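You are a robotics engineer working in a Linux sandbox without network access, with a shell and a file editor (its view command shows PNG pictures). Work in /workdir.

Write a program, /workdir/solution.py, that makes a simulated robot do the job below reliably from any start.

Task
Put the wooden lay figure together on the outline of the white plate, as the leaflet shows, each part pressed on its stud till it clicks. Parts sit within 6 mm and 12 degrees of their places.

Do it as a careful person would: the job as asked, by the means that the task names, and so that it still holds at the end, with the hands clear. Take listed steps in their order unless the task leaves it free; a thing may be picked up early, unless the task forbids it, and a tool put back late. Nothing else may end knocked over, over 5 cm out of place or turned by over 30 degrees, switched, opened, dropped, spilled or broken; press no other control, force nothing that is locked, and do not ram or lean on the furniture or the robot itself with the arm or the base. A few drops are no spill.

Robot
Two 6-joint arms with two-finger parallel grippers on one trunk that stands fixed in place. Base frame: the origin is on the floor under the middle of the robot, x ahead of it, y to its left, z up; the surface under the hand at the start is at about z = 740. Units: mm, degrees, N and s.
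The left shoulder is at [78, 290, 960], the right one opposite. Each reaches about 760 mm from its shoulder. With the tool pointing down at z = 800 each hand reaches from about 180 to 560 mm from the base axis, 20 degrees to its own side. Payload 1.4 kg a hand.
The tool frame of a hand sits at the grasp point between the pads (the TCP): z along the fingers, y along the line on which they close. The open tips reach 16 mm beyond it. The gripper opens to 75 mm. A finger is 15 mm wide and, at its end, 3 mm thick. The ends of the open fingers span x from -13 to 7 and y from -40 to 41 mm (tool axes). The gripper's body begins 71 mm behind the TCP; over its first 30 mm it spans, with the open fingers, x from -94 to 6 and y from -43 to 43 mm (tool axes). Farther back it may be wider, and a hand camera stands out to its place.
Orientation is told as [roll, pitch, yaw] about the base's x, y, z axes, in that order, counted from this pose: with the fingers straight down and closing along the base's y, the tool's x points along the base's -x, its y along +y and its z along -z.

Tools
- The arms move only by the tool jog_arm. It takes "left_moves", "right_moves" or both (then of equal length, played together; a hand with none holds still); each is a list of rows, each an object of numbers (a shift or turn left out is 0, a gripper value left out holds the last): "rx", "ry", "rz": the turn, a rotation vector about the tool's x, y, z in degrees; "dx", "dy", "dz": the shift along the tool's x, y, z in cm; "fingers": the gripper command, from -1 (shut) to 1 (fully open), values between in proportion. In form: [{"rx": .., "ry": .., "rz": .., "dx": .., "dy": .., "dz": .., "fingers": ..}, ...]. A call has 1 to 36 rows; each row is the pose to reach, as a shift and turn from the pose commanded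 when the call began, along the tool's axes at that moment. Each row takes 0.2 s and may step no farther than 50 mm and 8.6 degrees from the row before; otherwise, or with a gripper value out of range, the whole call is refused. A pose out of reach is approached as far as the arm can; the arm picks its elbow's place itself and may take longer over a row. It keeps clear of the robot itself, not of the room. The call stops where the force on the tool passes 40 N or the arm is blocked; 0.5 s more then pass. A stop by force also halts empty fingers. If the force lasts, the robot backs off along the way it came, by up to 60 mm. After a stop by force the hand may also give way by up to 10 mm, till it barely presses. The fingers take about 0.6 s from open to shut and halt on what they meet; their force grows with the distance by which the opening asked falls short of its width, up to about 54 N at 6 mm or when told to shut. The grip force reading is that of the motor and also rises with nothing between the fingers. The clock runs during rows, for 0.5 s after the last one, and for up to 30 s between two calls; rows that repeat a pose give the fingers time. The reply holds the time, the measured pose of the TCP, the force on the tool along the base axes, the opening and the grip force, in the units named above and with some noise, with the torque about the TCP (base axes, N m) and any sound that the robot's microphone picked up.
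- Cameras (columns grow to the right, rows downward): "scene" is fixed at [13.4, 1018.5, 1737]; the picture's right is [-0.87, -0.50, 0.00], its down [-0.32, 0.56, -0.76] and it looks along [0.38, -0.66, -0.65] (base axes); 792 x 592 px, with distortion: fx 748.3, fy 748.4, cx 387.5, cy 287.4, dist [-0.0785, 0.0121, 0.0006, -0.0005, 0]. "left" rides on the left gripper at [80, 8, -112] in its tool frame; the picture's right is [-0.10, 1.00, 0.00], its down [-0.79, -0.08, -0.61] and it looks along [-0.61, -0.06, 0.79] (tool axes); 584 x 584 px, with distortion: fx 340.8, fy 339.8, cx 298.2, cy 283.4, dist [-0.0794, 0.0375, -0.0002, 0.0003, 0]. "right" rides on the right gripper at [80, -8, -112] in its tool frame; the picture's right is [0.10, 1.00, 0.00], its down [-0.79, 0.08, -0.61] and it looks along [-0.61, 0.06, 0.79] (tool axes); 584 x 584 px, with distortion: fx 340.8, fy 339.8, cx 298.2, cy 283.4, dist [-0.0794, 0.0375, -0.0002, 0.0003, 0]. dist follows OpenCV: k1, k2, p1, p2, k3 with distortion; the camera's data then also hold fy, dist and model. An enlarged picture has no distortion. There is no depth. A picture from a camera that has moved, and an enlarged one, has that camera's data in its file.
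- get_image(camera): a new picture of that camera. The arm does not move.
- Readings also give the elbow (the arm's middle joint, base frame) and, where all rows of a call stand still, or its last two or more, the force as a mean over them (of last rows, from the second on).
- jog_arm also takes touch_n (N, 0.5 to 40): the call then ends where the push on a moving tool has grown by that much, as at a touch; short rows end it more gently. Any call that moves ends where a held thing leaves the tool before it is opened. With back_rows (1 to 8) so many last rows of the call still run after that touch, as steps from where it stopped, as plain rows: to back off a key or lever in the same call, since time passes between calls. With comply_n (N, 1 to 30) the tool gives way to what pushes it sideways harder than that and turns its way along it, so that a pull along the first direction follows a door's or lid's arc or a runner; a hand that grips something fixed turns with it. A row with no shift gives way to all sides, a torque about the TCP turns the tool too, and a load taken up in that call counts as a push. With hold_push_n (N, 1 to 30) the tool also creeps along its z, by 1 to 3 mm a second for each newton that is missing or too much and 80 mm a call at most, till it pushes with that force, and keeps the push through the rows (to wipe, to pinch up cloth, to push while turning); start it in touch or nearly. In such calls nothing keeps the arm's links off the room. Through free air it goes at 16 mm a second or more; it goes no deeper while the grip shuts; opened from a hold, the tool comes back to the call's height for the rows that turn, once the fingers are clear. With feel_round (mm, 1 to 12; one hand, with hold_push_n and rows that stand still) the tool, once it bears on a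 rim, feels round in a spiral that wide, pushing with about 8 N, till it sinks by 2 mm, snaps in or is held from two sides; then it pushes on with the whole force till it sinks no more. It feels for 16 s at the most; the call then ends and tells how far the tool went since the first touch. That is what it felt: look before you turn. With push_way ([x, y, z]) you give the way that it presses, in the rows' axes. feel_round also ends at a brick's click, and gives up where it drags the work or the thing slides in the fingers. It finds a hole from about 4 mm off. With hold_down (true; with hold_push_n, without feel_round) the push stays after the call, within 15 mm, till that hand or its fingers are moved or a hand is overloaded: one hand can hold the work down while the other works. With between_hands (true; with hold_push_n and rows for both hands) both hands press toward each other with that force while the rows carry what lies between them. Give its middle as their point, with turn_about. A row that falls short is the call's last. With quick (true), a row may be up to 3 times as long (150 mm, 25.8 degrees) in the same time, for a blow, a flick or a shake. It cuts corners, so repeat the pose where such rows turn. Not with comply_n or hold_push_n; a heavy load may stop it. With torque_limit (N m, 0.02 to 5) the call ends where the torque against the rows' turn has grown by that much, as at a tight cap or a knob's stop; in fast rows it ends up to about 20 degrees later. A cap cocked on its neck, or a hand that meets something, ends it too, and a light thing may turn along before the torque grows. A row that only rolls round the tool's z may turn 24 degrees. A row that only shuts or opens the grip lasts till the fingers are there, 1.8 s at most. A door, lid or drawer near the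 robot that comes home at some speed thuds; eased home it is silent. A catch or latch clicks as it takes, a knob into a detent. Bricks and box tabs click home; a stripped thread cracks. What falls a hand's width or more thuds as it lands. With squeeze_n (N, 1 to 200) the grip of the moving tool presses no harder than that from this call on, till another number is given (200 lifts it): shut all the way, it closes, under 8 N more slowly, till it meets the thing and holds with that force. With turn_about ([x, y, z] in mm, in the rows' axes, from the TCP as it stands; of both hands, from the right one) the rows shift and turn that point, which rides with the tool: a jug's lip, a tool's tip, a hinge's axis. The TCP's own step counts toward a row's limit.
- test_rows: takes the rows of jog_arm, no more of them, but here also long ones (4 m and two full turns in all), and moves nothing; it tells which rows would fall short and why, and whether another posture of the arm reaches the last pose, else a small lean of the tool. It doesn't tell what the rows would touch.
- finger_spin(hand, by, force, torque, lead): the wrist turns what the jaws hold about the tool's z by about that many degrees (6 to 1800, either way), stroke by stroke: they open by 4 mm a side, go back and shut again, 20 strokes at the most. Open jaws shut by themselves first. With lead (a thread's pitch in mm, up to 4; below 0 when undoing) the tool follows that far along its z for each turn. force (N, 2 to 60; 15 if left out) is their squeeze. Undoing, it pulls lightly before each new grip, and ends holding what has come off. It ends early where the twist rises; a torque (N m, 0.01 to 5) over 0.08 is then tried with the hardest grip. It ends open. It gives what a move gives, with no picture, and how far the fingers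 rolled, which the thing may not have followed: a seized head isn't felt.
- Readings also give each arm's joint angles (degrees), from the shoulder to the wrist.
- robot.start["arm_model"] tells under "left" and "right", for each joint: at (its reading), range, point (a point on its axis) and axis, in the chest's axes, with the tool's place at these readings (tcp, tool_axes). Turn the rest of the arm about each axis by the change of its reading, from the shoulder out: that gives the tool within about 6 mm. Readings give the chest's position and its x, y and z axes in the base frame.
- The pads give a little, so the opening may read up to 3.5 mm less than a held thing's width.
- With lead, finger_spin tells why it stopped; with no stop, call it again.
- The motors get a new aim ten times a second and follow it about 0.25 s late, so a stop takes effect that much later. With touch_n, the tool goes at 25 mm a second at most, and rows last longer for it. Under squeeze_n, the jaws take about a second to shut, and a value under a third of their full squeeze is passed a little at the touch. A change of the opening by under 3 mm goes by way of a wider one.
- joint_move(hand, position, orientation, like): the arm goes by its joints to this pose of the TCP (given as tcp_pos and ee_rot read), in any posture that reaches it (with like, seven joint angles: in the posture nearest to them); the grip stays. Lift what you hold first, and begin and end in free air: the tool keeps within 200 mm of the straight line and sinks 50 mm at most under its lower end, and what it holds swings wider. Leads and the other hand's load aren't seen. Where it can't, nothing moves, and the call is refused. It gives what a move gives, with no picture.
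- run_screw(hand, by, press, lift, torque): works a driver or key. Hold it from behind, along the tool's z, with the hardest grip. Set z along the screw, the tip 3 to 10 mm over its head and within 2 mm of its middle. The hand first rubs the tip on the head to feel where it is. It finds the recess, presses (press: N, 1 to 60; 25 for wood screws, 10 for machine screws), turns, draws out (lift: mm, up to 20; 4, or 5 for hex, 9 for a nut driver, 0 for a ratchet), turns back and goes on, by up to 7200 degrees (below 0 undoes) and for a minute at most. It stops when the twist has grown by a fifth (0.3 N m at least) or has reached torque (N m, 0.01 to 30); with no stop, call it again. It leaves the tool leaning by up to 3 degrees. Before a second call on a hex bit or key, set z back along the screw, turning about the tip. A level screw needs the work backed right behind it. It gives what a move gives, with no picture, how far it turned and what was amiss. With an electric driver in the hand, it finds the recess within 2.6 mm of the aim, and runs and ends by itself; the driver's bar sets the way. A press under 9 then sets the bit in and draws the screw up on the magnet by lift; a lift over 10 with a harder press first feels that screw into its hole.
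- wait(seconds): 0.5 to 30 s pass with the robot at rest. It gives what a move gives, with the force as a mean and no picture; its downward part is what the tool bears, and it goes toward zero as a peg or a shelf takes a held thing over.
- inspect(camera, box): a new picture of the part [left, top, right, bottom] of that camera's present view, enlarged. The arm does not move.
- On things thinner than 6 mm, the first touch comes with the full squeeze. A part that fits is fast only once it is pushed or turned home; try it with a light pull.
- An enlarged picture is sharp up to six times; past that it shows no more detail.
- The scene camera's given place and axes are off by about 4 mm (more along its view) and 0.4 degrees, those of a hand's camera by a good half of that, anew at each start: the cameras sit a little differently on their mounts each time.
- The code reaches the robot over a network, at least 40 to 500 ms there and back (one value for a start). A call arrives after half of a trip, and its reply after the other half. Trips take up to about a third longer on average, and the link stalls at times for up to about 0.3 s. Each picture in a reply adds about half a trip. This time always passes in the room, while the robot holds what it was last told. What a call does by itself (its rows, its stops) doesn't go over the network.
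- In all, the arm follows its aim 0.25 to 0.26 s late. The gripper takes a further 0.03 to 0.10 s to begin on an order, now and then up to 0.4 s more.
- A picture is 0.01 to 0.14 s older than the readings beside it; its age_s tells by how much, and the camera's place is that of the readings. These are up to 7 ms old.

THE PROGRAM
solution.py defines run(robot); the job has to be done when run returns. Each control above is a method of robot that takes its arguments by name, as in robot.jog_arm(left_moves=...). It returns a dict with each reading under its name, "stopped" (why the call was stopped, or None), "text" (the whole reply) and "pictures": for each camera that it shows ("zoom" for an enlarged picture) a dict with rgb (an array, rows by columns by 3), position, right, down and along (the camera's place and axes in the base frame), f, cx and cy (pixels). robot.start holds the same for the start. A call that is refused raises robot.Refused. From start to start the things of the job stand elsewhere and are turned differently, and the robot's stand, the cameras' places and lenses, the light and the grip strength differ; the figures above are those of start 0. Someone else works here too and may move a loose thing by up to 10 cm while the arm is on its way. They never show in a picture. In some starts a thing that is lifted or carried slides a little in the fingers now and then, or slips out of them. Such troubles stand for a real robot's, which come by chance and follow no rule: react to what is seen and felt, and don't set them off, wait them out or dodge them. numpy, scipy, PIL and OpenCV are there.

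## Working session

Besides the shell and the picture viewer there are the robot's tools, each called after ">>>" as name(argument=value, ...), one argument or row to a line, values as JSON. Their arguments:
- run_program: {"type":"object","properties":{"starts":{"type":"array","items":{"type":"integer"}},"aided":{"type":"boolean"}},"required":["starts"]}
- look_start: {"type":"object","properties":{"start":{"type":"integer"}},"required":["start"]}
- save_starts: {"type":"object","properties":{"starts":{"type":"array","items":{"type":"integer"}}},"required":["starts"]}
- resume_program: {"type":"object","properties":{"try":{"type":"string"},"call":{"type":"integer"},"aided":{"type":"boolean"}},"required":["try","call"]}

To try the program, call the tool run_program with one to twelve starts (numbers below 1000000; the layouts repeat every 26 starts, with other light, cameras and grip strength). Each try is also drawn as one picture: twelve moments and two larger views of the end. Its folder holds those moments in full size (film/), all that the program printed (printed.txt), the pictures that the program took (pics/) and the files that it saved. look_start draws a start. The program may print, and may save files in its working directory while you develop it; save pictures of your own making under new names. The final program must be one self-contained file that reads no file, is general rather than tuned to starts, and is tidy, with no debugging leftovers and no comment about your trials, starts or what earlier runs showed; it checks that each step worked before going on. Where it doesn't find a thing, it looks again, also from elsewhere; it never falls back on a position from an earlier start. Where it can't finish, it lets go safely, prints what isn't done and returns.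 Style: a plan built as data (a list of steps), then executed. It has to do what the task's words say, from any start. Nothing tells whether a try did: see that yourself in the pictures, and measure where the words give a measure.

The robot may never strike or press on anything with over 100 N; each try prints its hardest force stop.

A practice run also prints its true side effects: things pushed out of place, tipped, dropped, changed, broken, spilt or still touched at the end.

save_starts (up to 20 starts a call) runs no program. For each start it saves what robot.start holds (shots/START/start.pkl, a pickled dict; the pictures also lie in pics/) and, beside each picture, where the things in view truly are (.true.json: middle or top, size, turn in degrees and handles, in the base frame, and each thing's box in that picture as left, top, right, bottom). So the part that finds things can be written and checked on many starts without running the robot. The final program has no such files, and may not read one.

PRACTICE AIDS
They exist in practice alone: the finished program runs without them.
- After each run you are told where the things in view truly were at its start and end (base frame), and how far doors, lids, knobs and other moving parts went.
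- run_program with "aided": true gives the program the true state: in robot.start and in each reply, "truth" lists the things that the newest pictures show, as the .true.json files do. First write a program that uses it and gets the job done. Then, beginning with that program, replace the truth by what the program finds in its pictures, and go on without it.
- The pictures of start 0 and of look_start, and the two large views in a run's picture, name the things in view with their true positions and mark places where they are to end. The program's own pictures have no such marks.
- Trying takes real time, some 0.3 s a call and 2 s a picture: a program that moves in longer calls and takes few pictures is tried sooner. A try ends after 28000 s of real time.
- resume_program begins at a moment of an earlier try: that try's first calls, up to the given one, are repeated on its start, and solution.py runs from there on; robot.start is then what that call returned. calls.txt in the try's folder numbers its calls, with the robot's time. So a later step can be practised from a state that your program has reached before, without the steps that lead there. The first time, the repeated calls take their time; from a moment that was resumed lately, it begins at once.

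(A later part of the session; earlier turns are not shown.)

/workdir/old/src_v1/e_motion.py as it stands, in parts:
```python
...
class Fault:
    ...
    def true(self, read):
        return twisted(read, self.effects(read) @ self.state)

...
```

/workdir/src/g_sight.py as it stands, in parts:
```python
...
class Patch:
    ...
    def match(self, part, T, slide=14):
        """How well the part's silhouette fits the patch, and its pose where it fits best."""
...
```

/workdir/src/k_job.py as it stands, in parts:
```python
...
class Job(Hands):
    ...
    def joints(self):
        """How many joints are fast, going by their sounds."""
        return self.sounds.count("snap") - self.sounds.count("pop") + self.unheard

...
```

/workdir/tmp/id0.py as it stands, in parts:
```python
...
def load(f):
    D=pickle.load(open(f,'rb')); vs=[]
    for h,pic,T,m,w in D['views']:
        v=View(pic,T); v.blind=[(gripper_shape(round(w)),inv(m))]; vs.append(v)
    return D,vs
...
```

```bash
cd /workdir; grep -E "STEP|heard|inserted|pressed|TURN|figure|SETBACK|SEARCH|HANDOVER" runs/025_start8/log.txt | cut -c1-150 | sed "s/   !! call//; s/wooden //" | head -230
```

```text
[0    0] STEP 0 look_round [] style 0
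[64  146] STEP 1 clear_the_way [] style 1
[151  426] STEP 2 pull_plate [] style 1
[164  461] STEP 3 assemble ['pelvis'] style 1
 206 t 403.8 ['heard: snap']
[210  614]  inserted True True joints 1 of 1
[210  614] STEP 4 assemble ['waist'] style 0
[249  739]  inserted True True joints 1 of 2
 255 t 499.1 ['heard: snap']
[257  760]  pressed waist left joints 2 of 2
[257  760] STEP 5 assemble ['chest'] style 0
[294  875]  inserted True True joints 2 of 3
 300 t 589.2 ['heard: snap, pop']
[307  911]  pressed chest left joints 2 of 3
 313 t 612.0 ['heard: snap, pop']
[320  949]  pressed waist left joints 2 of 3
[333  986]  pressed pelvis left joints 2 of 3
 339 t 656.6 ['heard: snap']
[341 1007]  pressed chest left joints 3 of 3
[346 1023]  figure: unseen set() off [0.2 0.2 0.4]
[346 1023] STEP 6 assemble ['neck'] style 0
[372 1110]  inserted True True joints 3 of 4
 376 t 731.1 ['heard: snap']
[378 1125]  pressed neck left joints 4 of 4
[378 1125] STEP 7 assemble ['head'] style 1
 405 t 787.6 ['heard: snap']
[408 1220]  inserted True True joints 5 of 5
[408 1220] STEP 8 assemble ['dark thigh'] style 0
[437 1318]  inserted True True joints 5 of 6
 441 t 859.1 ['heard: snap']
[443 1333]  pressed dark thigh right joints 6 of 6
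[443 1333] STEP 9 assemble ['pale thigh'] style 1
 484 t 946.6 ['heard: snap']
[487 1481]  inserted True True joints 7 of 7
[487 1481] STEP 10 assemble ['dark shin'] style 0
[515 1573]  inserted True True joints 7 of 8
 521 t 1018.2 ['heard: snap']
[523 1593]  pressed dark shin right joints 8 of 8
[523 1593] STEP 11 assemble ['pale shin'] style 1
 542 t 1055.5 ['heard: snap']
[546 1667]  inserted True True joints 9 of 9
[546 1667] STEP 12 assemble ['dark foot'] style 0
[572 1750]  inserted True True joints 9 of 10
 578 t 1123.3 ['heard: snap']
[580 1772]  pressed dark foot right joints 10 of 10
[580 1772] STEP 13 assemble ['pale foot'] style 0
[624 1915]  inserted True True joints 10 of 11
 629 t 1223.4 ['heard: snap']
[631 1936]  pressed pale foot right joints 11 of 11
[631 1936] STEP 14 assemble ['dark upper arm'] style 0
[653 2011]  inserted True True joints 11 of 12
 657 t 1277.3 ['heard: snap']
[659 2027]  pressed dark upper arm left joints 12 of 12
[659 2027] STEP 15 assemble ['pale upper arm'] style 1
 684 t 1331.3 ['heard: snap, pop']
 686 t 1333.3 ['heard: pop']
[689 2131]  inserted True True joints 11 of 13
[702 2175]  pressed pale upper arm left joints 11 of 13
 708 t 1373.8 ['heard: snap']
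[710 2198]  pressed chest left joints 12 of 13
 715 t 1386.2 ['heard: snap']
 716 t 1388.4 ['heard: pop']
[717 2218]  pressed waist left joints 12 of 13
[730 2262]  pressed pelvis left joints 12 of 13
[743 2304]  pressed dark upper arm left joints 12 of 13
[757 2349]  pressed pale foot right joints 12 of 13
[769 2386]  pressed dark foot right joints 12 of 13
[782 2423]  pressed pale shin right joints 12 of 13
[793 2459]  pressed dark shin right joints 12 of 13
[806 2499]  pressed pale thigh right joints 12 of 13
[818 2535]  pressed dark thigh right joints 12 of 13
[831 2578]  pressed head left joints 12 of 13
[844 2617]  pressed neck left joints 12 of 13
[857 2651]  pressed pale upper arm left joints 12 of 13
 861 t 1642.2 ['heard: snap']
[863 2666]  pressed chest left joints 13 of 13
[870 2685]  figure: unseen set() off [1.  0.7 0.8 0.6 0.6 0.5 0.6 0.4 0.6 0.3 0.6 1.5 0.5]
[870 2685] STEP 16 assemble ['dark forearm'] style 0
[909 2799]  inserted True True joints 13 of 14
 915 t 1756.3 ['heard: snap']
[917 2826]  pressed dark forearm left joints 14 of 14
[917 2826] STEP 17 assemble ['pale forearm'] style 1
 941 t 1807.0 ['heard: snap']
[945 2918]  inserted True True joints 15 of 15
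[945 2918] STEP 18 assemble ['dark hand'] style 0
[970 3013]  inserted True True joints 15 of 16
 974 t 1879.8 ['heard: snap']
 980 t 1890.5 ['heard: pop']
[983 3063]  pressed dark hand left joints 15 of 16
[996 3105]  pressed dark forearm left joints 15 of 16
[1009 3149]  pressed dark upper arm left joints 15 of 16
[1022 3190]  pressed chest left joints 15 of 16
 1027 t 1976.1 ['heard: snap']
[1029 3210]  pressed waist left joints 16 of 16
[1036 3233]  figure: unseen set() off [0.5 0.8 0.7 0.9 1.2 0.3 0.6 0.4 0.6 0.3 0.6 1.6 0.5 3.4 0.8 1.6]
[1036 3233] STEP 19 assemble ['pale hand'] style 1
 1056 t 2039.9 ['heard: snap']
 1058 t 2042.3 ['heard: pop']
[1060 3315]  inserted True True joints 16 of 17
[1072 3357]  pressed pale hand left joints 16 of 17
[1085 3402]  pressed pale forearm left joints 16 of 17
[1098 3443]  pressed pale upper arm left joints 16 of 17
 1104 t 2123.2 ['heard: snap, pop']
[1111 3489]  pressed chest left joints 16 of 17
 1117 t 2146.4 ['heard: snap, pop']
[1124 3529]  pressed waist left joints 16 of 17
[1137 3579]  pressed pelvis left joints 16 of 17
[1150 3623]  pressed dark hand left joints 16 of 17
[1161 3664]  pressed dark forearm left joints 16 of 17
[1173 3707]  pressed dark upper arm left joints 16 of 17
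[1186 3752]  pressed pale foot right joints 16 of 17
[1198 3793]  pressed dark foot right joints 16 of 17
[1210 3827]  pressed pale shin right joints 16 of 17
[1221 3861]  pressed dark shin right joints 16 of 17
[1234 3900]  pressed pale thigh right joints 16 of 17
[1247 3944]  pressed dark thigh right joints 16 of 17
[1261 3991]  pressed head left joints 16 of 17
[1274 4033]  pressed neck left joints 16 of 17
[1287 4077]  pressed pale hand left joints 16 of 17
[1300 4122]  pressed pale forearm left joints 16 of 17
[1313 4167]  pressed pale upper arm left joints 16 of 17
 1319 t 2503.7 ['heard: snap']
[1321 4193]  pressed chest left joints 17 of 17
[1328 4212]  figure: unseen set() off [0.4 0.9 0.8 1.1 1.4 0.4 0.7 0.6 0.6 0.5 0.9 1.7 0.7 1.9 1.3 2.3 1. ]
[1328 4212] STEP 20 assemble ['red bag'] style 0
[1371 4362]  inserted True True joints 17 of 18
 1377 t 2612.2 ['heard: snap']
[1379 4388]  pressed red bag right joints 18 of 18
[1379 4388] STEP 21 go_over_figure [] style 1
[1387 4416]  figure: unseen set() off [0.5 0.9 1.6 2.3 3.1 0.5 0.7 0.6 0.8 0.6 0.9 1.8 1.4 1.8 1.4 1.9 1.  1. ]
[1400 4468]  pressed pelvis right joints 18 of 18
 1407 t 2676.2 ['heard: pop']
[1413 4513]  pressed waist left joints 17 of 18
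[1425 4553]  pressed waist left joints 17 of 18
[1437 4595]  pressed pelvis left joints 17 of 18
[1450 4636]  pressed red bag left joints 17 of 18
[1462 4678]  pressed pale hand left joints 17 of 18
 1473 t 2788.8 ['heard: pop']
[1474 4722]  pressed dark hand left joints 16 of 18
[1487 4767]  pressed pale forearm left joints 16 of 18
[1500 4815]  pressed dark forearm left joints 16 of 18
[1512 4855]  pressed pale upper arm left joints 16 of 18
[1523 4894]  pressed dark upper arm left joints 16 of 18
[1536 4939]  pressed pale foot right joints 16 of 18
[1548 4979]  pressed dark foot right joints 16 of 18
[1561 5023]  pressed pale shin right joints 16 of 18
[1574 5070]  pressed dark shin right joints 16 of 18
[1586 5111]  pressed pale thigh right joints 16 of 18
[1599 5155]  pressed dark thigh right joints 16 of 18
[1613 5206]  pressed head left joints 16 of 18
[1625 5248]  pressed neck left joints 16 of 18
 1629 t 3066.2 ['heard: snap']
[1631 5265]  pressed chest left joints 17 of 18
 1637 t 3082.5 ['heard: snap, pop']
[1644 5307]  pressed waist left joints 17 of 18
[1657 5353]  pressed pelvis left joints 17 of 18
 1663 t 3128.9 ['heard: snap']
[1665 5375]  pressed chest left joints 19 of 18
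[1678 5422]  pressed neck left joints 18 of 18
[1691 5467]  pressed head left joints 18 of 18
[1704 5508]  pressed dark thigh left joints 18 of 18
[1717 5551]  pressed pale thigh left joints 18 of 18
[1731 5606]  pressed dark shin right joints 18 of 18
[1744 5651]  pressed pale shin right joints 18 of 18
[1755 5695]  pressed dark foot right joints 18 of 18
[1767 5735]  pressed pale foot right joints 18 of 18
[1779 5781]  pressed dark upper arm left joints 18 of 18
[1792 5827]  pressed pale upper arm left joints 18 of 18
 1801 t 3379.1 ['heard: pop']
[1804 5873]  pressed dark forearm left joints 17 of 18
 1815 t 3403.8 ['heard: pop']
[1817 5913]  pressed dark forearm left joints 16 of 18
[1829 5948]  pressed dark upper arm left joints 16 of 18
 1834 t 3437.1 ['heard: snap']
[1836 5968]  pressed chest left joints 17 of 18
 1842 t 3451.9 ['heard: snap']
 1843 t 3454.1 ['heard: pop']
[1844 5994]  pressed waist left joints 17 of 18
[1857 6043]  pressed pelvis left joints 17 of 18
[1870 6086]  pressed red bag left joints 17 of 18
 1882 t 3524.5 ['heard: pop']
[1883 6130]  pressed pale hand left joints 16 of 18
[1896 6176]  pressed dark hand left joints 16 of 18
[1908 6218]  pressed pale forearm left joints 16 of 18
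[1921 6263]  pressed pale upper arm left joints 16 of 18
[1933 6308]  pressed pale foot right joints 16 of 18
[1945 6348]  pressed dark foot right joints 16 of 18
[1958 6388]  pressed pale shin right joints 16 of 18
[1971 6434]  pressed dark shin right joints 16 of 18
[1984 6475]  pressed pale thigh right joints 16 of 18
[1995 6510]  pressed dark thigh right joints 16 of 18
[2009 6554]  pressed head left joints 16 of 18
[2020 6589]  pressed neck left joints 16 of 18
[2033 6634]  pressed dark forearm left joints 16 of 18
[2045 6672]  pressed dark upper arm left joints 16 of 18
 2051 t 3828.8 ['heard: snap']
[2053 6693]  pressed chest left joints 17 of 18
 2058 t 3841.6 ['heard: snap']
 2059 t 3843.8 ['heard: pop']
[2060 6708]  pressed waist left joints 17 of 18
[2073 6732]  pressed pelvis left joints 17 of 18
[2086 6755]  pressed pale forearm left joints 18 of 18
[2099 6778]  pressed dark hand left joints 18 of 18
[2110 6799]  pressed pale hand left joints 18 of 18
[2123 6822]  pressed red bag left joints 18 of 18
[2130 6835]  figure: unseen set() off [1.4 2.5 2.9 3.1 3.2 1.1 1.2 0.9 1.  0.7 0.8 3.4 2.7 3.6 2.4 3.6 2.1 2.4]
[2130 6835] STEP 22 push_plate_back [] style 0
[2140 6856] STEP 23 withdraw [] style 0
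```

View /workdir/runs/025_start8/film.png

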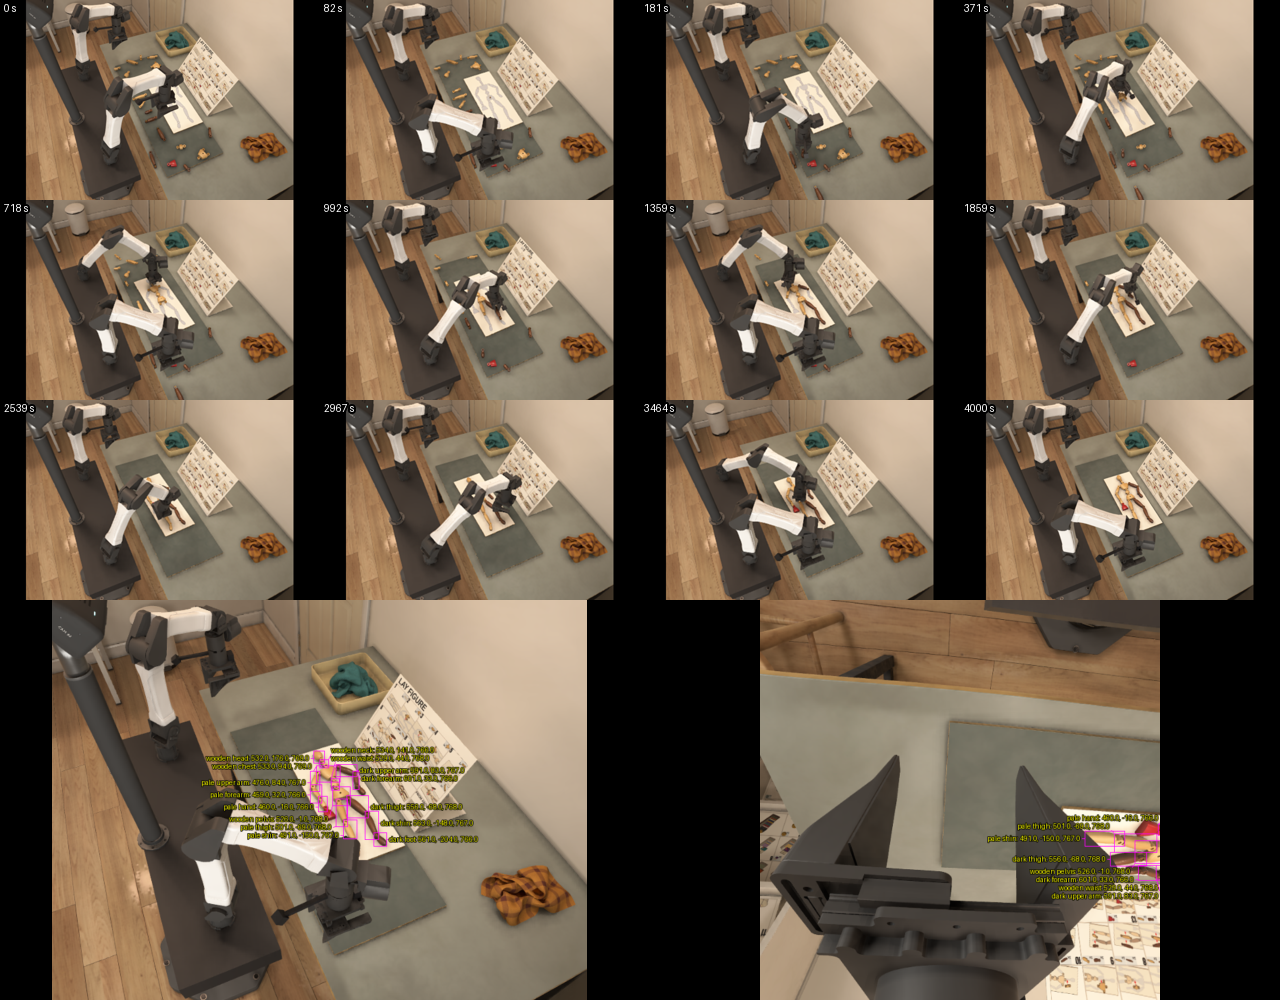

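```bash
cd /workdir; cat > dev/brief.py <<'E'
import sys,re
# compact story of a log
for path in sys.argv[1:]:
    out=[]; print('==',path)
    for l in open(path+'/log.txt'):
        l=l.rstrip().replace('wooden ','')
        m=re.match(r"\[(\d+) +(\d+)\] (.*)",l); n=m and m.group(1); t=m.group(3).strip() if m else l.strip()
        if t.startswith('STEP'): out.append('\n%s %s'%(n,re.sub(r"STEP \d+ |assemble |[\[\]']","",t).replace(' style ',' s')+':'))
        elif t.startswith('!!'):
            c=re.match(r"!! call (\d+)",t).group(1); w=re.findall(r'snap|pop|thud|stopped|out of reach',t); out.append('<%s@%s>'%('+'.join(w),c))
        elif t.startswith('inserted'): out.append('ins' if 'True True' in t else 'INSFAIL')
        elif t.startswith('pressed'): out.append('p('+re.sub(r' (left|right) joints.*','',t[8:])+')')
        elif t.startswith('plan'): out.append('pick'+('*' if 'staged' in t else '')+t[t.find(' at ')-5:t.find(' at ')].strip()[-5:][0].upper().replace('E','L'))
        elif re.match('SETBACK|SEARCH|HANDOVER|UNLOAD|TURN',t): out.append(t[:60])
    print(' '.join(out))
E
python dev/brief.py runs/025_start11 runs/025_start1 runs/025_start6 | cut -c1-900
```

```text
== runs/025_start11

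0 look_round  s1: 
68 clear_the_way  s1: pick*R pick*L pick*R pick*L pick*L pick*R SEARCH pale shin [400. 192. 761.] pick*R 
162 pull_plate  s0: 
175 pelvis s0: pickR ins <snap@206> p(pelvis) 
208 waist s0: pick*R pickL ins <snap@250> p(waist) 
252 chest s0: pick*L pickL <snap@288> ins 
290 neck s0: pickL ins <snap@316> p(neck) 
318 head s1: pickL <snap@336> ins 
339 dark thigh s1: pickR SEARCH dark thigh [ 484. -564.  749.] <stopped@347> SETBACK the right arm was stopped on its way SEARCH dark thigh [462. -11. 758.] pickR ins <snap@391> p(dark thigh) 
393 pale thigh s1: pickL <snap@415> ins 
419 dark shin s1: pickR <snap@443> ins 
446 pale shin s1: pickR ins <snap@478> p(pale shin) 
480 dark foot s1: pickR <snap@501> ins 
504 pale foot s0: pickL SEARCH pale foot [401.  41. 766.] pickR ins <snap@609> p(pale foot) 
611 dark upper arm s1: pickL <snap+pop@637> ins p(dark upper arm) <snap+pop@661> p(chest) <snap+pop@674> p(waist) p(pelvis) p(pale foot) p(dark foot) p(pale shin) p(dark shin) p(pale thigh) p(dark thigh) p(head) p(neck) p(dark upper arm) <snap+pop@812> p(chest) <snap@824> p(waist) 
833 pale upper arm s1: pickL <snap+pop@853> ins p(pale upper arm) p(chest) <snap@890> p(waist) 
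899 dark forearm s1: pickR ins <snap@944> p(dark forearm) 
946 pale forearm s1: pickL <snap@961> ins 
965 dark hand s0: pickR ins <snap@999> p(dark hand) 
1001 pale hand s1: pickL ins <snap@1028> p(pale hand) 
1030 red bag s1: pickR <pop@1059> <snap@1060> ins p(red bag) p(pale hand) p(pale forearm) p(pale upper arm) p(chest) <snap@1128> p(waist) 
1137 go_over_figure  s0: p(pelvis) <pop@1167> p(waist) p(waist) p(pelvis) p(red bag) p(pale hand) <pop@1229> p(dark hand) p(pale forearm) p(dark forearm) p(pale upper arm) p(dark upper arm) p(pale foot) p(dark foot) p(pale shin) p(dark shin) p(pale thigh) p(dark thigh) p(head) p(neck) <snap@1390> p(chest) <snap@1397> p(waist) <pop@1410> p(chest) p(chest) <snap@1428> p(waist) p(neck) p(head) p(dark thigh) p(pale thigh) p(dark shin) p(pale shin) p(dark foot) p(pale foot) p(dark upper arm) <pop@1553> p(pale upper arm) p(pale upper arm) <snap+pop@1572> p(chest) <snap@1584> p(waist) <pop@1595> p(dark forearm) p(dark forearm) p(dark upper arm) p(chest) <snap@1641> p(waist) p(pale forearm) <pop@1664> <pop@1666> p(dark hand) p(dark hand) p(dark forearm) p(dark upper arm) <snap@1710> p(chest) <snap@1718> p(waist) <pop@1730> p(pale hand) p(pale hand) p(pale forearm) p(pale upper arm) p(chest) <sna
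2838 push_plate_back  s0: 
2850 withdraw  s0:
== runs/025_start1

0 look_round  s0: SEARCH pale foot [529. -93. 758.] 
123 clear_the_way  s1: pick*R pick*R pick*R 
164 pull_plate  s0: 
175 pelvis s1: pickR <snap@196> ins 
199 waist s1: pickR <snap@224> ins 
227 chest s1: pick*L pickR <snap+pop@261> ins p(chest) <snap@288> p(waist) 
296 neck s1: pickL <out of reach@300> <out of reach@302> <out of reach@303> <out of reach@305> <out of reach@307> SETBACK the grasp on the neck missed pickL <out of reach@311> <out of reach@312> <out of reach@313> <out of reach@314> <out of reach@315> <out of reach@317> SETBACK the grasp on the neck missed pickL <out of reach@321> <out of reach@323> <out of reach@324> <out of reach@325> <out of reach@326> <out of reach@328> SETBACK the grasp on the neck missed pickL <out of reach@332> <out of reach@333> <out of reach@334> <out of reach@335> <out of reach@336> <out of reach@338> SETBACK the grasp on the neck missed
== runs/025_start6

0 look_round  s0: 
61 clear_the_way  s1: pick*R pick*R pick*R pick*R HANDOVER pale foot UNLOAD SEARCH pale foot [435. -13. 782.] pick*R pick*L pick*L pick*R 
187 pull_plate  s0: 
200 pelvis s1: pick*R pickR <snap@235> ins 
239 waist s0: pickR ins <snap@266> p(waist) 
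268 chest s1: pick*L pickL <snap+pop@303> ins p(chest) <snap@330> p(waist) 
338 neck s1: pickL <snap+pop@361> ins p(neck) p(chest) <snap@399> p(waist) 
407 head s1: pickL ins <snap@435> p(head) 
437 dark thigh s0: pickR ins <snap@470> p(dark thigh) 
472 pale thigh s1: pickL <pop+pop@505> <stopped@507> <stopped@511> <stopped@514> <stopped@524> <stopped@528> <stopped@530> <stopped@531> <stopped@533> <stopped@536> <stopped@540> <stopped@547> INSFAIL UNLOAD SEARCH pale thigh [452. 260. 852.] pickL <stopped@582> <stopped@590> <stopped@599> <stopped@609> <stopped@616> <pop@628> INSFAIL SEARCH pale thigh [ 435. -181.  768.] pickR SEARCH pale thigh [ 403. -159.  769.] pickR pickR <snap@678> ins p(pale thigh) p(pelvis) p(dark thigh) p(head) p(neck) p(chest) <snap@758> p(waist) p(pale thigh) p(pelvis) TURN JOINT waist [ 8.5 16.1] SETBACK the grasp on the head missed 
799 dark shin s1: pickR <snap@825> ins TURN JOINT waist [ 8.4 15.7] SETBACK the grasp on the head missed TURN JOINT waist [ 8.4 15.7] SETBACK the grasp on the head missed TURN JOINT waist [ 8.4 15.8] SETBACK the grasp on the head missed TURN JOINT waist [ 8.4 15.7] SETBACK the grasp on the head missed
```

```bash
cd /workdir; ls runs/025_start8 | head; ls runs/025_start8/pics | tail -3; ls shots/1 shots/1/pics; python - <<'E'
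import json,glob
d=json.load(open(glob.glob('/workdir/shots/1/pics/*scene*.true.json')[0]))
for t in (d if isinstance(d,list) else d.get('things',d)):
    if 'foot' in t['name'] or 'plate' in t['name'] or 'waist' in t['name']: print(t)
E
sed -n '/STEP 5 /,/STEP 6 /p' runs/025_start8/log.txt | cut -c1-170 | tail -42
```

```text
calls.txt
ck
dbg
film
film.png
fits.pkl
log.txt
pics
printed.txt
solution.py
997_zoom.png
999_zoom.json
999_zoom.png
shots/1:
pics
start.pkl

shots/1/pics:
000_left.json
000_left.png
000_left.true.json
000_right.json
000_right.png
000_right.true.json
000_scene.json
000_scene.png
000_scene.true.json
{'name': 'wooden waist', 'centre': [404.0, -529.0, 758.0], 'size': [52.0, 26.0, 19.0], 'yaw': 134.0, 'tilt': 0, 'foot_top_z': [749.0, 768.0], 'box': [476, 457, 505, 477]}
{'name': 'pale foot', 'centre': [276.0, 119.0, 749.0], 'size': [46.0, 27.0, 16.0], 'yaw': -94.0, 'tilt': 91, 'foot_top_z': [727.0, 770.0]}
{'name': 'dark foot', 'centre': [360.0, -145.0, 757.0], 'size': [47.0, 25.0, 16.0], 'yaw': 164.0, 'tilt': 0, 'foot_top_z': [749.0, 765.0], 'box': [357, 307, 380, 325]}
[284  843]    load True 0.64/617 [-0.1  0.2  0.2  0.1 -0.2  0.1]
[284  843]    sight l True 0.86/1190 [-0.1  0.  -0.   0.8 -0.  -0.4]
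[284  843]      EYE [-1.7  1.3  9.4] turn [-0.1  0.1  0.3] F [ 1.4 -0.2 -0.6] True
[287  854]    load True 0.58/623 [ 0.3 -0.2 -0.   0.1  0.1 -0. ]
[287  854]    sight l True 0.88/1244 [ 0.   0.   0.  -0.3  0.2  0.5]
[287  854]      EYE [ 2.   0.3 11. ] turn [0.  0.  0.3] F [-1.   0.5 -0.3] True
[289  861]    load True 0.62/620 [-0.4  0.2  0.1 -0.1 -0.1 -0. ]
[289  861]    sight l True 0.87/1194 [-0.   0.  -0.  -0.1 -0.2  0. ]
[289  861]      EYE [0.2 0.3 8.9] turn [-0.3  0.2  0.4] F [-0.4  1.   0.2] True
[291  867]    load True 0.63/623 [ 0.  -0.  -0.1  0.   0.1  0. ]
[291  867]    sight l True 0.85/1050 [-0.  -0.   0.   0.1  0.   0.1]
[291  867]      EYE [0.2 0.6 3. ] turn [-0.5  0.3  0.3] F [-0.8 -0.9  0. ] True
[292  871]    grip 25.2 -> 25.1 [-0.5 -0.7 -0.5]
[294  875]    sight l True 0.89/1780 [-0.1  0.1  0.  -0.4 -0.3 -0.8]
[294  875]    placed wooden chest True 0.68/672 [-0.2 -0.1  0.2] off [0.3 0.3]
[294  875]  inserted True True joints 2 of 3
[296  879]    sight l True 0.75/1317 [-0.  -0.1  0.1 -1.3  0.1  0.3]
   !! call 300 t 589.2 ['heard: snap, pop']
[307  911]    sight l True 0.71/1610 [-0.1  0.  -0.2  1.4 -1.2 -0.3]
[307  911]    placed wooden chest True 0.68/659 [-0.2 -0.4 -0.1] off [0.5 0.1]
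[307  911]  pressed wooden chest left joints 2 of 3
[309  916]    sight l True 0.80/1145 [ 0.  -0.   0.  -0.6 -0.4  0.1]
   !! call 313 t 612.0 ['heard: snap, pop']
[320  949]    sight l True 0.65/1159 [-0.1 -0.1 -0.1  0.  -0.6 -1. ]
[320  949]    placed wooden waist True 0.68/231 [ 0.3 -0.1  0.1] off [0.1 0.3]
[320  949]  pressed wooden waist left joints 2 of 3
[322  953]    sight l True 0.76/1215 [ 0.   0.   0.1 -0.4  0.2  0.2]
[333  986]    sight l True 0.77/1447 [-0.1  0.1 -0.  -0.3 -0.5 -0.7]
[333  986]    placed wooden pelvis True 0.83/448 [-0.   0.7 -0.1] off [0.4 0. ]
[333  986]  pressed wooden pelvis left joints 2 of 3
[335  990]    sight l True 0.71/1327 [-0.   0.   0.2  0.1  1.1 -0.5]
   !! call 339 t 656.6 ['heard: snap']
[341 1007]    sight l True 0.72/1683 [ 0.  -0.1 -0.1  1.  -0.   0.3]
[341 1007]    placed wooden chest True 0.61/663 [-0.1  0.3 -0. ] off [0.3 0. ]
[341 1007]  pressed wooden chest left joints 3 of 3
[343 1013]    sight l True 0.75/1806 [-0.1  0.1 -0.2 -0.7 -1.7 -0.6]
[343 1013]    placed wooden waist True 0.62/221 [0.4 0.  0.2] off [0.2 0.1]
[343 1013]    placed wooden chest True 0.63/657 [0.2 0.2 0.2] off [0.4 0.2]
[346 1023]    sight r True 0.69/1187 [ 0.1  0.1  0.4 -1.   0.2 -0.3]
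[346 1023]    placed wooden pelvis True 0.61/493 [ 0.3 -0.3  0.2] off [0.2 0.3]
[346 1023]  figure: unseen set() off [0.2 0.2 0.4]
[346 1023] STEP 6 assemble ['wooden neck'] style 0
```

```bash
cd /workdir; tail -5 runs/025_start8/calls.txt | cut -c1-300; sed -n '296,308p' runs/025_start8/calls.txt | cut -c1-300; du -sh runs; df -h /workdir | tail -1
```

```text
2137 3990.1 s jog_arm
2138 3991.7 s jog_arm
2139 3994.0 s jog_arm
2140 3994.6 s inspect
2141 3999.8 s jog_arm
296 579.3 s inspect
297 581.4 s jog_arm
298 584.5 s jog_arm
299 587.4 s jog_arm
300 589.2 s jog_arm
301 590.6 s jog_arm
302 592.0 s jog_arm
303 593.5 s jog_arm
304 594.9 s jog_arm
305 596.6 s jog_arm
306 598.8 s jog_arm
307 599.3 s inspect
308 601.5 s jog_arm
2.1G	runs
/dev/vda        252G  3.8G   78G   5% /
```

```bash
cd /workdir; grep -hE "POKE|poke|heard|SHOVE|shove" runs/02[123]_start8/log.txt | cut -c1-90 | sed 's/\[[0-9]* *[0-9]*\]//' | awk 'BEGIN{ORS=""} /POKE|SHOVE/{print "\n"$0" ::"; next} /heard/{match($0,/heard: [a-z, ]*/); print " <"substr($0,RSTART+7,RLENGTH-7)">"; next} /poke/{gsub(/[\[\]]/," "); print " ("$4","$5","$6" F"$8","$9","$10")"; next} {print " ("$4" F"$6")"}' | cut -c1-420 | head -40
```

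```text
 <snap> <snap>
 POKE wooden waist (36, 0) F0 [0.2 0.2 0.3] :: (-1.2,-0.5,3.6 F-0.1,-1.,-0.2) (-0.8,-0.,1.6 F1.,0.3,1.1) (-1.1,0.3,0.2 F-3.6,1.7,0.5) (-1.2,-0.2,0.4 F2.4,-2.7,4.2) (-1.2,0.1,0.1 F3.5,-1.8,5.4) (-1.2,0.2,-0.2 F1.5,-1.8,7.) (-1.4,0.4,-1. F-2.1,1.1,5.3) (-1.4,0.1,-1. F0.,0.5,6.8) (-1.5,0.3,-1.2 F2.4,-1.6,9.9) (-1.5,0.5,-1.5 F2.8,-1.9,11.2) (-1.4,0.8,-2.1 F-2.4,-0.2,11.5) (-1.4,1.,-2.2 F-0.1,-0.1,11.8) (-1.6,0.7,-2.3 F-0
 POKE wooden pelvis (25, 18) F0 [ 0.2  0.9 -0.3] :: (0.1,-0.4,1.4 F-1.1,1.5,0.8) (-0.2,0.1,0.1 F0.,-0.3,2.) (0.9,-0.7,1.2 F-1.1,1.2,0.1) (1.1,-1.1,0.8 F-2.6,1.7,0.7) (0.8,-0.6,-0.3 F-2.4,1.6,0.3) (0.6,-0.9,-0.5 F-2.7,1.3,0.1) (0.5,-1.1,-0.7 F-2.6,1.8,1.9) (0.8,-1.4,-1. F-0.8,-0.1,3.8) (1.8,-0.2,-1.3 F1.7,-1.,6.9) (1.7,-0.1,-1.5 F1.3,-2.,8.9) (1.8,-0.1,-1.6 F0.5,-2.1,8.) (1.8,-0.,-1.9 F0.9,-0.8,11.) (1.8,0.2,-2.2 F0.9
 POKE wooden waist (15, 0) F0 [ 0.3 -0.5  0.3] :: (0.5,0.1,3.4 F-0.8,0.1,-0.1) (0.2,0.6,1.9 F0.6,-0.2,0.4) (0.4,0.,1.7 F-2.,2.,0.7) (0.3,0.5,0.4 F-3.4,1.6,1.) (1.4,0.2,-0.1 F1.5,-2.7,4.2) (1.3,0.4,-0.4 F2.7,-2.7,5.) (1.2,0.5,-0.6 F3.5,-1.6,6.5) (1.2,0.6,-0.9 F3.7,-3.5,7.) (1.2,0.6,-0.9 F3.1,-3.5,7.6) (1.3,0.5,-1.4 F1.9,-2.7,8.4) (1.2,0.6,-1.6 F2.3,-3.,10.8) (0.7,0.3,-1.9 F1.,-1.4,9.8) (0.5,0.2,-2. F1.5,-2.8,13.5)
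 POKE wooden pelvis (-9, 0) F0 [-0.2  0.6  0.7] :: (-0.1,-0.8,2.9 F-0.2,0.1,-0.5) (0.,-0.4,1.8 F0.2,0.6,0.3) (0.,-0.3,1.7 F0.7,-0.5,0.4) (-0.4,-0.,0.2 F0.8,-0.1,0.6) (-0.6,-0.4,-0.1 F2.4,-0.2,5.6) (-1.,-0.7,-0.2 F2.8,-1.1,6.3) (-0.9,-0.6,-0.4 F2.8,-0.6,6.7) (-1.1,-0.5,-0.8 F2.9,-0.6,8.) (-1.2,-0.7,-1.5 F-2.2,1.6,5.9) (-1.2,-0.7,-1.8 F0.2,1.7,8.9) (-1.2,-0.8,-1.8 F0.5,0.5,7.9) (-1.,-0.1,-1.9 F-2.4,1.5,8.3) (-1.4,-0.6,
 SHOVE wooden waist (36, 8, 3) F0 [-1.7  1.7  2.2] :: (-0.7 F-2.9) (-0.5 F-2.3) (-0.3 F-3.5) (-0.3 F-3.2) (-0.3 F-3.8) <pop> (1.1 F-3.7) <snap>
 POKE wooden waist (15, 0) F0 [-3.   1.5 -0.4] :: (0.1,-0.3,1.6 F-3.5,1.7,1.) (1.3,0.,0.6 F-0.7,-0.2,0.2) (0.8,0.3,0.2 F1.3,-2.,2.2) (0.8,0.4,-0.1 F-2.8,1.2,0.9) (0.8,0.1,-0.4 F-0.7,-0.7,1.8) (0.9,0.3,-0.9 F0.6,0.8,4.6) (1.,0.4,-1.2 F1.2,-1.8,6.6) (0.9,0.6,-1.5 F3.3,-2.6,10.1) (0.9,0.6,-1.5 F1.7,-1.7,8.5) (0.6,0.6,-1.6 F1.8,-2.9,12.3) (0.6,0.7,-1.9 F1.4,-3.,11.3)
 POKE wooden pelvis (-9, 0) F0 [ 3.2 -1.6  0.2] :: (-1.,0.4,0.5 F0.4,0.4,-0.2) (-1.,0.4,0.6 F0.9,-0.6,0.4) (1.,-0.8,1.7 F-2.9,1.7,-0.4) (1.1,-0.4,1.1 F-1.5,0.7,0.) (0.6,-0.1,-0.3 F3.5,-1.1,3.8) (0.1,-0.7,-0.3 F3.7,-1.8,5.8) (0.,-0.7,-0.3 F2.9,-1.1,6.1) (0.6,-0.1,-0.7 F-0.9,1.5,3.7) (-0.3,-0.9,-1.1 F1.9,-0.3,7.7) (-0.3,-0.9,-1.1 F2.4,-1.3,7.3) (-0.,-0.4,-1.5 F-1.2,0.4,6.1)
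 SHOVE wooden pelvis (25, 26, 3) F0 [ 1.3 -0.6  0.1] :: (1.4 F-2.7) (1.9 F-2.6) (2.0 F-2.3) (2.9 F-2.4) (3.7 F-2.5) (4.8 F-3.0) (4.9 F-3.6) (5.0 F-4.1) (5.2 F-3.7) (5.1 F-4.1) (5.2 F-4.2) (5.4 F-4.4)
 POKE wooden pelvis (-9, 0) F0 [ 3.4 -2.2  0.1] :: (0.2,-0.3,2.8 F-1.9,0.6,0.) (2.2,-2.1,6.3 F-1.3,-0.2,1.4) (1.,-1.3,3.6 F1.1,-0.2,-0.4) (0.9,-1.3,2.9 F-0.4,-0.1,1.3) (0.8,-0.6,1.2 F1.5,-0.9,0.) (0.9,-0.7,0.7 F-1.2,0.8,0.6) (0.9,-0.9,-0.1 F2.9,-1.2,3.1) (0.8,-1.,-0.2 F1.3,-0.5,2.9) (0.4,-1.4,-0.6 F3.1,-1.5,6.6) (0.2,-1.6,-0.8 F2.8,-2.,7.3) (0.2,-1.6,-0.8 F2.8,-1.2,6.7)
 POKE wooden waist (15, 0) F0 [-1.   1.1 -1.6] :: (-0.3,-0.1,2.1 F2.1,-1.3,-0.1) (0.,-1.2,2. F2.,-1.6,1.2) (0.6,-1.8,1. F-3.9,2.4,0.) (0.9,-1.6,-0.2 F1.9,-0.1,0.3) (0.9,-1.6,-0.4 F1.9,-1.6,2.) (0.8,-1.7,-0.5 F1.4,-1.6,4.4) (1.,-1.2,-0.8 F-0.5,-0.7,5.3) (0.9,-1.4,-0.8 F2.,-2.9,6.3) (0.9,-1.3,-0.9 F2.5,-1.8,6.7) (1.,-1.1,-1.2 F0.3,-0.4,6.4) (1.,-1.,-1.5 F-0.4,0.,7.3)
```

```bash
cd /workdir; python dev/brief.py runs/025_start11 | grep go_over | cut -c880-3000; grep -nE "figure:|TURN" runs/025_start11/log.txt | cut -c1-200; sed -n '/TURN JOINT/,$p' runs/025_start11/log.txt | head -50 | cut -c1-150
```

```text
er arm) p(chest) <snap@1786> p(waist) <pop@1799> p(red bag) p(red bag) <pop@1823> p(pale hand) p(pale forearm) p(pale upper arm) <snap@1852> p(chest) <snap@1858> p(waist) TURN JOINT dark upper arm [8.1 0.3] <pop+pop@1874> p(dark upper arm) <snap@1893> p(chest) <snap@1899> p(waist) TURN JOINT head [10.4  1. ] <pop+pop+pop@1914> <snap@1915> <snap@1924> p(waist) p(pelvis) <pop@1945> p(red bag) p(pale hand) <pop@1971> p(dark hand) p(pale forearm) p(dark forearm) p(pale upper arm) p(dark upper arm) p(pale foot) p(dark foot) p(pale shin) p(dark shin) p(pale thigh) p(dark thigh) <snap@2101> p(head) <snap@2109> p(neck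) p(chest) <snap@2128> p(waist) TURN JOINT head [9.8 0.9] <pop+pop@2144> <snap@2151> p(waist) p(pelvis) <pop@2173> p(red bag) p(pale hand) <pop@2200> p(dark hand) p(pale forearm) p(dark forearm) p(pale upper arm) p(dark upper arm) p(pale foot) p(dark foot) p(pale shin) p(dark shin) p(pale thigh) p(dark thigh) <snap@2328> p(head) <snap@2335> p(neck) p(chest) <snap@2354> p(waist) TURN JOINT chest [8.5 3.7] <pop+pop+pop@2370> <snap@2371> <snap+pop@2379> p(waist) p(pelvis) p(red bag) p(pale hand) <pop@2433> p(dark hand) p(pale forearm) p(dark forearm) p(pale upper arm) p(dark upper arm) p(pale foot) p(dark foot) p(pale shin) p(dark shin) p(pale thigh) p(dark thigh) <snap@2568> p(head) <snap@2575> p(neck) p(chest) <snap+pop@2594> p(waist) p(pelvis) TURN JOINT neck [9.4 5.4] <pop+pop+snap@2629> <snap+pop@2638> p(waist) p(pelvis) p(red bag) p(pale hand) <pop@2693> p(dark hand) p(pale forearm) p(dark forearm) p(pale upper arm) p(dark upper arm) p(pale foot) p(dark foot) p(pale shin) p(dark shin) p(pale thigh) p(dark thigh) <snap@2822> p(head) <snap@2829> p(neck) 
627:[833 2194]  figure: unseen set() off [0.4 0.5 0.8 0.4 1.4 0.5 0.5 0.6 0.3 0.7 0.3 0.4]
683:[899 2379]  figure: unseen set() off [0.4 0.6 0.7 0.6 1.4 0.5 0.5 0.6 0.3 0.7 0.2 0.4 0.6]
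907:[1137 3075]  figure: unseen set() off [0.3 2.9 2.7 2.5 2.3 0.6 0.5 0.7 0.3 0.8 0.2 2.7 2.5 0.4 0.9 1.9 1.3 1.9]
930:[1145 3098]  figure: unseen set() off [0.2 1.2 0.9 0.6 1.5 0.7 0.6 0.7 0.3 0.8 0.2 0.8 0.5 0.9 0.5 2.1 1.3 1.8]
1221:[1867 5203]  figure: unseen {'wooden neck'} off [2.3 7.7 7.7 0.5 6.8 2.2 2.3 0.8 0.6 0.7 0.3 8.1 7.1 7.  6.4 7.7 6.8 6.8]
1222:[1867 5203]  TURN JOINT dark upper arm [8.1 0.3]
1262:[1908 5329]  figure: unseen set() off [ 1.5  7.   8.8  9.8 10.4  1.7  1.5  0.9  0.3  0.9  0.3  8.3  8.4  6.8  6.1  5.4  4.3  3.2]
1263:[1908 5329]  TURN JOINT wooden head [10.4  1. ]
1372:[2137 5979]  figure: unseen set() off [1.1 5.3 8.3 9.  9.8 1.4 1.1 0.7 0.1 0.8 0.1 7.5 7.5 6.8 5.3 4.5 3.8 4.4]
1373:[2137 5979]  TURN JOINT wooden head [9.8 0.9]
1481:[2363 6634]  figure: unseen set() off [1.8 4.5 8.5 8.4 7.  1.9 1.6 0.7 0.1 0.8 0.1 7.5 7.7 6.6 5.9 5.3 6.1 7.9]
1482:[2363 6634]  TURN JOINT wooden chest [8.5 3.7]
1594:[2621 7089]  figure: unseen set() off [1.3 4.8 9.3 9.4 6.7 1.3 1.2 0.6 0.1 0.8 0.1 8.3 8.6 7.9 7.  6.  6.7 8.7]
1595:[2621 7089]  TURN JOINT wooden neck [9.4 5.4]
1693:[2838 7544]  figure: unseen set() off [ 1.7  2.3  8.4  8.5  4.7  2.2  2.8  0.6  0.2  0.6  0.2  8.   8.2  7.6  8.4  8.  10.4 13.1]
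[1867 5203]  TURN JOINT dark upper arm [8.1 0.3]
[1870 5215]    sight l False 0.35/1174 [0. 0. 0. 0. 0. 0.]
[1873 5223]    grip 0.0 -> 16.0 [-1.9  0.9  1.8]
   !! call 1874 t 2808.1 ['heard: pop, pop']
[1876 5236]    grip 34.9 -> 35.2 [ 1.4 -1.1  0.8]
[1879 5245]    sight l False 0.37/1449 [0. 0. 0. 0. 0. 0.]
[1888 5274]    sight l False 0.35/980 [0. 0. 0. 0. 0. 0.]
[1888 5274]    placed dark upper arm True 0.81/240 [ 1.8  4.9 -1.4] off [6.9 2.3]
[1888 5274]  pressed dark upper arm left joints 16 of 18
[1890 5278]    sight l False 0.36/1551 [0. 0. 0. 0. 0. 0.]
   !! call 1893 t 2837.0 ['heard: snap']
[1895 5291]    sight l False 0.37/1974 [0. 0. 0. 0. 0. 0.]
[1895 5291]    placed wooden chest True 0.70/371 [-2.2  1.4 -2.1] off [7.5 1.9]
[1895 5291]  pressed wooden chest left joints 17 of 18
[1897 5295]    sight l False 0.34/2001 [0. 0. 0. 0. 0. 0.]
   !! call 1899 t 2844.9 ['heard: snap']
[1901 5306]    sight l False 0.37/1522 [0. 0. 0. 0. 0. 0.]
[1901 5306]    placed wooden waist True 0.76/251 [-0.4  2.6 -2.4] off [5.5 6.1]
[1901 5306]  pressed wooden waist left joints 18 of 18
[1903 5312]    sight l False 0.42/3096 [0. 0. 0. 0. 0. 0.]
[1903 5312]    placed wooden waist True 0.83/219 [-0.2 -1.8  1.5] off [7.  6.3]
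[1903 5312]    placed wooden chest True 0.74/409 [ 0.2 -0.6  1.5] off [8.8 1.7]
[1903 5312]    placed wooden neck True 0.73/204 [-3.8 -0.9  8.3] off [9.8 2.6]
[1903 5312]    placed wooden head True 0.78/241 [-1.9  0.7  3. ] off [10.4  1. ]
[1903 5312]    placed dark upper arm True 0.90/250 [ 0.5 -2.5  1.9] off [8.3 1.8]
[1903 5312]    placed pale upper arm True 0.80/271 [-2.1 -0.4  1.2] off [8.4 2.5]
[1906 5324]    sight r False 0.40/4529 [0. 0. 0. 0. 0. 0.]
[1906 5324]    placed wooden pelvis True 0.64/342 [-0.1  1.1 -0.7] off [1.5 0.3]
[1906 5324]    placed dark thigh True 0.86/289 [-0.3  1.2 -0.5] off [1.7 0.6]
[1906 5324]    placed pale thigh True 0.91/291 [-0.2  1.2 -0.6] off [1.5 0.6]
[1906 5324]    placed dark forearm True 0.85/203 [2.2 1.3 2.9] off [6.8 1. ]
[1906 5324]    placed pale forearm True 0.78/264 [-2.1 -1.2 -0.6] off [6.1 2.1]
[1906 5324]    placed dark hand True 0.93/211 [1.8 2.1 4.7] off [5.4 0.5]
[1906 5324]    placed pale hand True 0.89/243 [-2.6 -1.2 -2.5] off [4.3 1.9]
[1906 5324]    placed red bag True 0.90/247 [-2.4 -0.8 -3.9] off [3.2 2.3]
[1908 5329]    sight r True 0.68/1456 [-0.  -0.1  0.3  0.9 -0.8 -0.4]
[1908 5329]    placed dark shin True 0.82/299 [-0.3  0.1  0.2] off [0.9 0.2]
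[1908 5329]    placed pale shin True 0.84/305 [-0.   0.1  0.3] off [0.3 0.2]
[1908 5329]    placed dark foot True 0.85/192 [-0.3  0.   0.1] off [0.9 0.7]
[1908 5329]    placed pale foot True 0.88/202 [-0.1  0.   0.1] off [0.3 0.4]
[1908 5329]  figure: unseen set() off [ 1.5  7.   8.8  9.8 10.4  1.7  1.5  0.9  0.3  0.9  0.3  8.3  8.4  6.8  6.1  5.4  4.3  3.2]
[1908 5329]  TURN JOINT wooden head [10.4  1. ]
[1911 5339]    sight l False 0.53/635 [0. 0. 0. 0. 0. 0.]
   !! call 1914 t 2873.2 ['heard: pop, pop, pop']
[1914 5347]    grip 0.0 -> 28.1 [-0.9  0.3  1. ]
   !! call 1915 t 2875.1 ['heard: snap']
[1917 5360]    grip 45.8 -> 46.1 [1.2 0.6 1.2]
[1920 5365]    sight l False 0.37/2008 [0. 0. 0. 0. 0. 0.]
   !! call 1924 t 2890.1 ['heard: snap']
[1926 5381]    sight l False 0.37/1483 [0. 0. 0. 0. 0. 0.]
```

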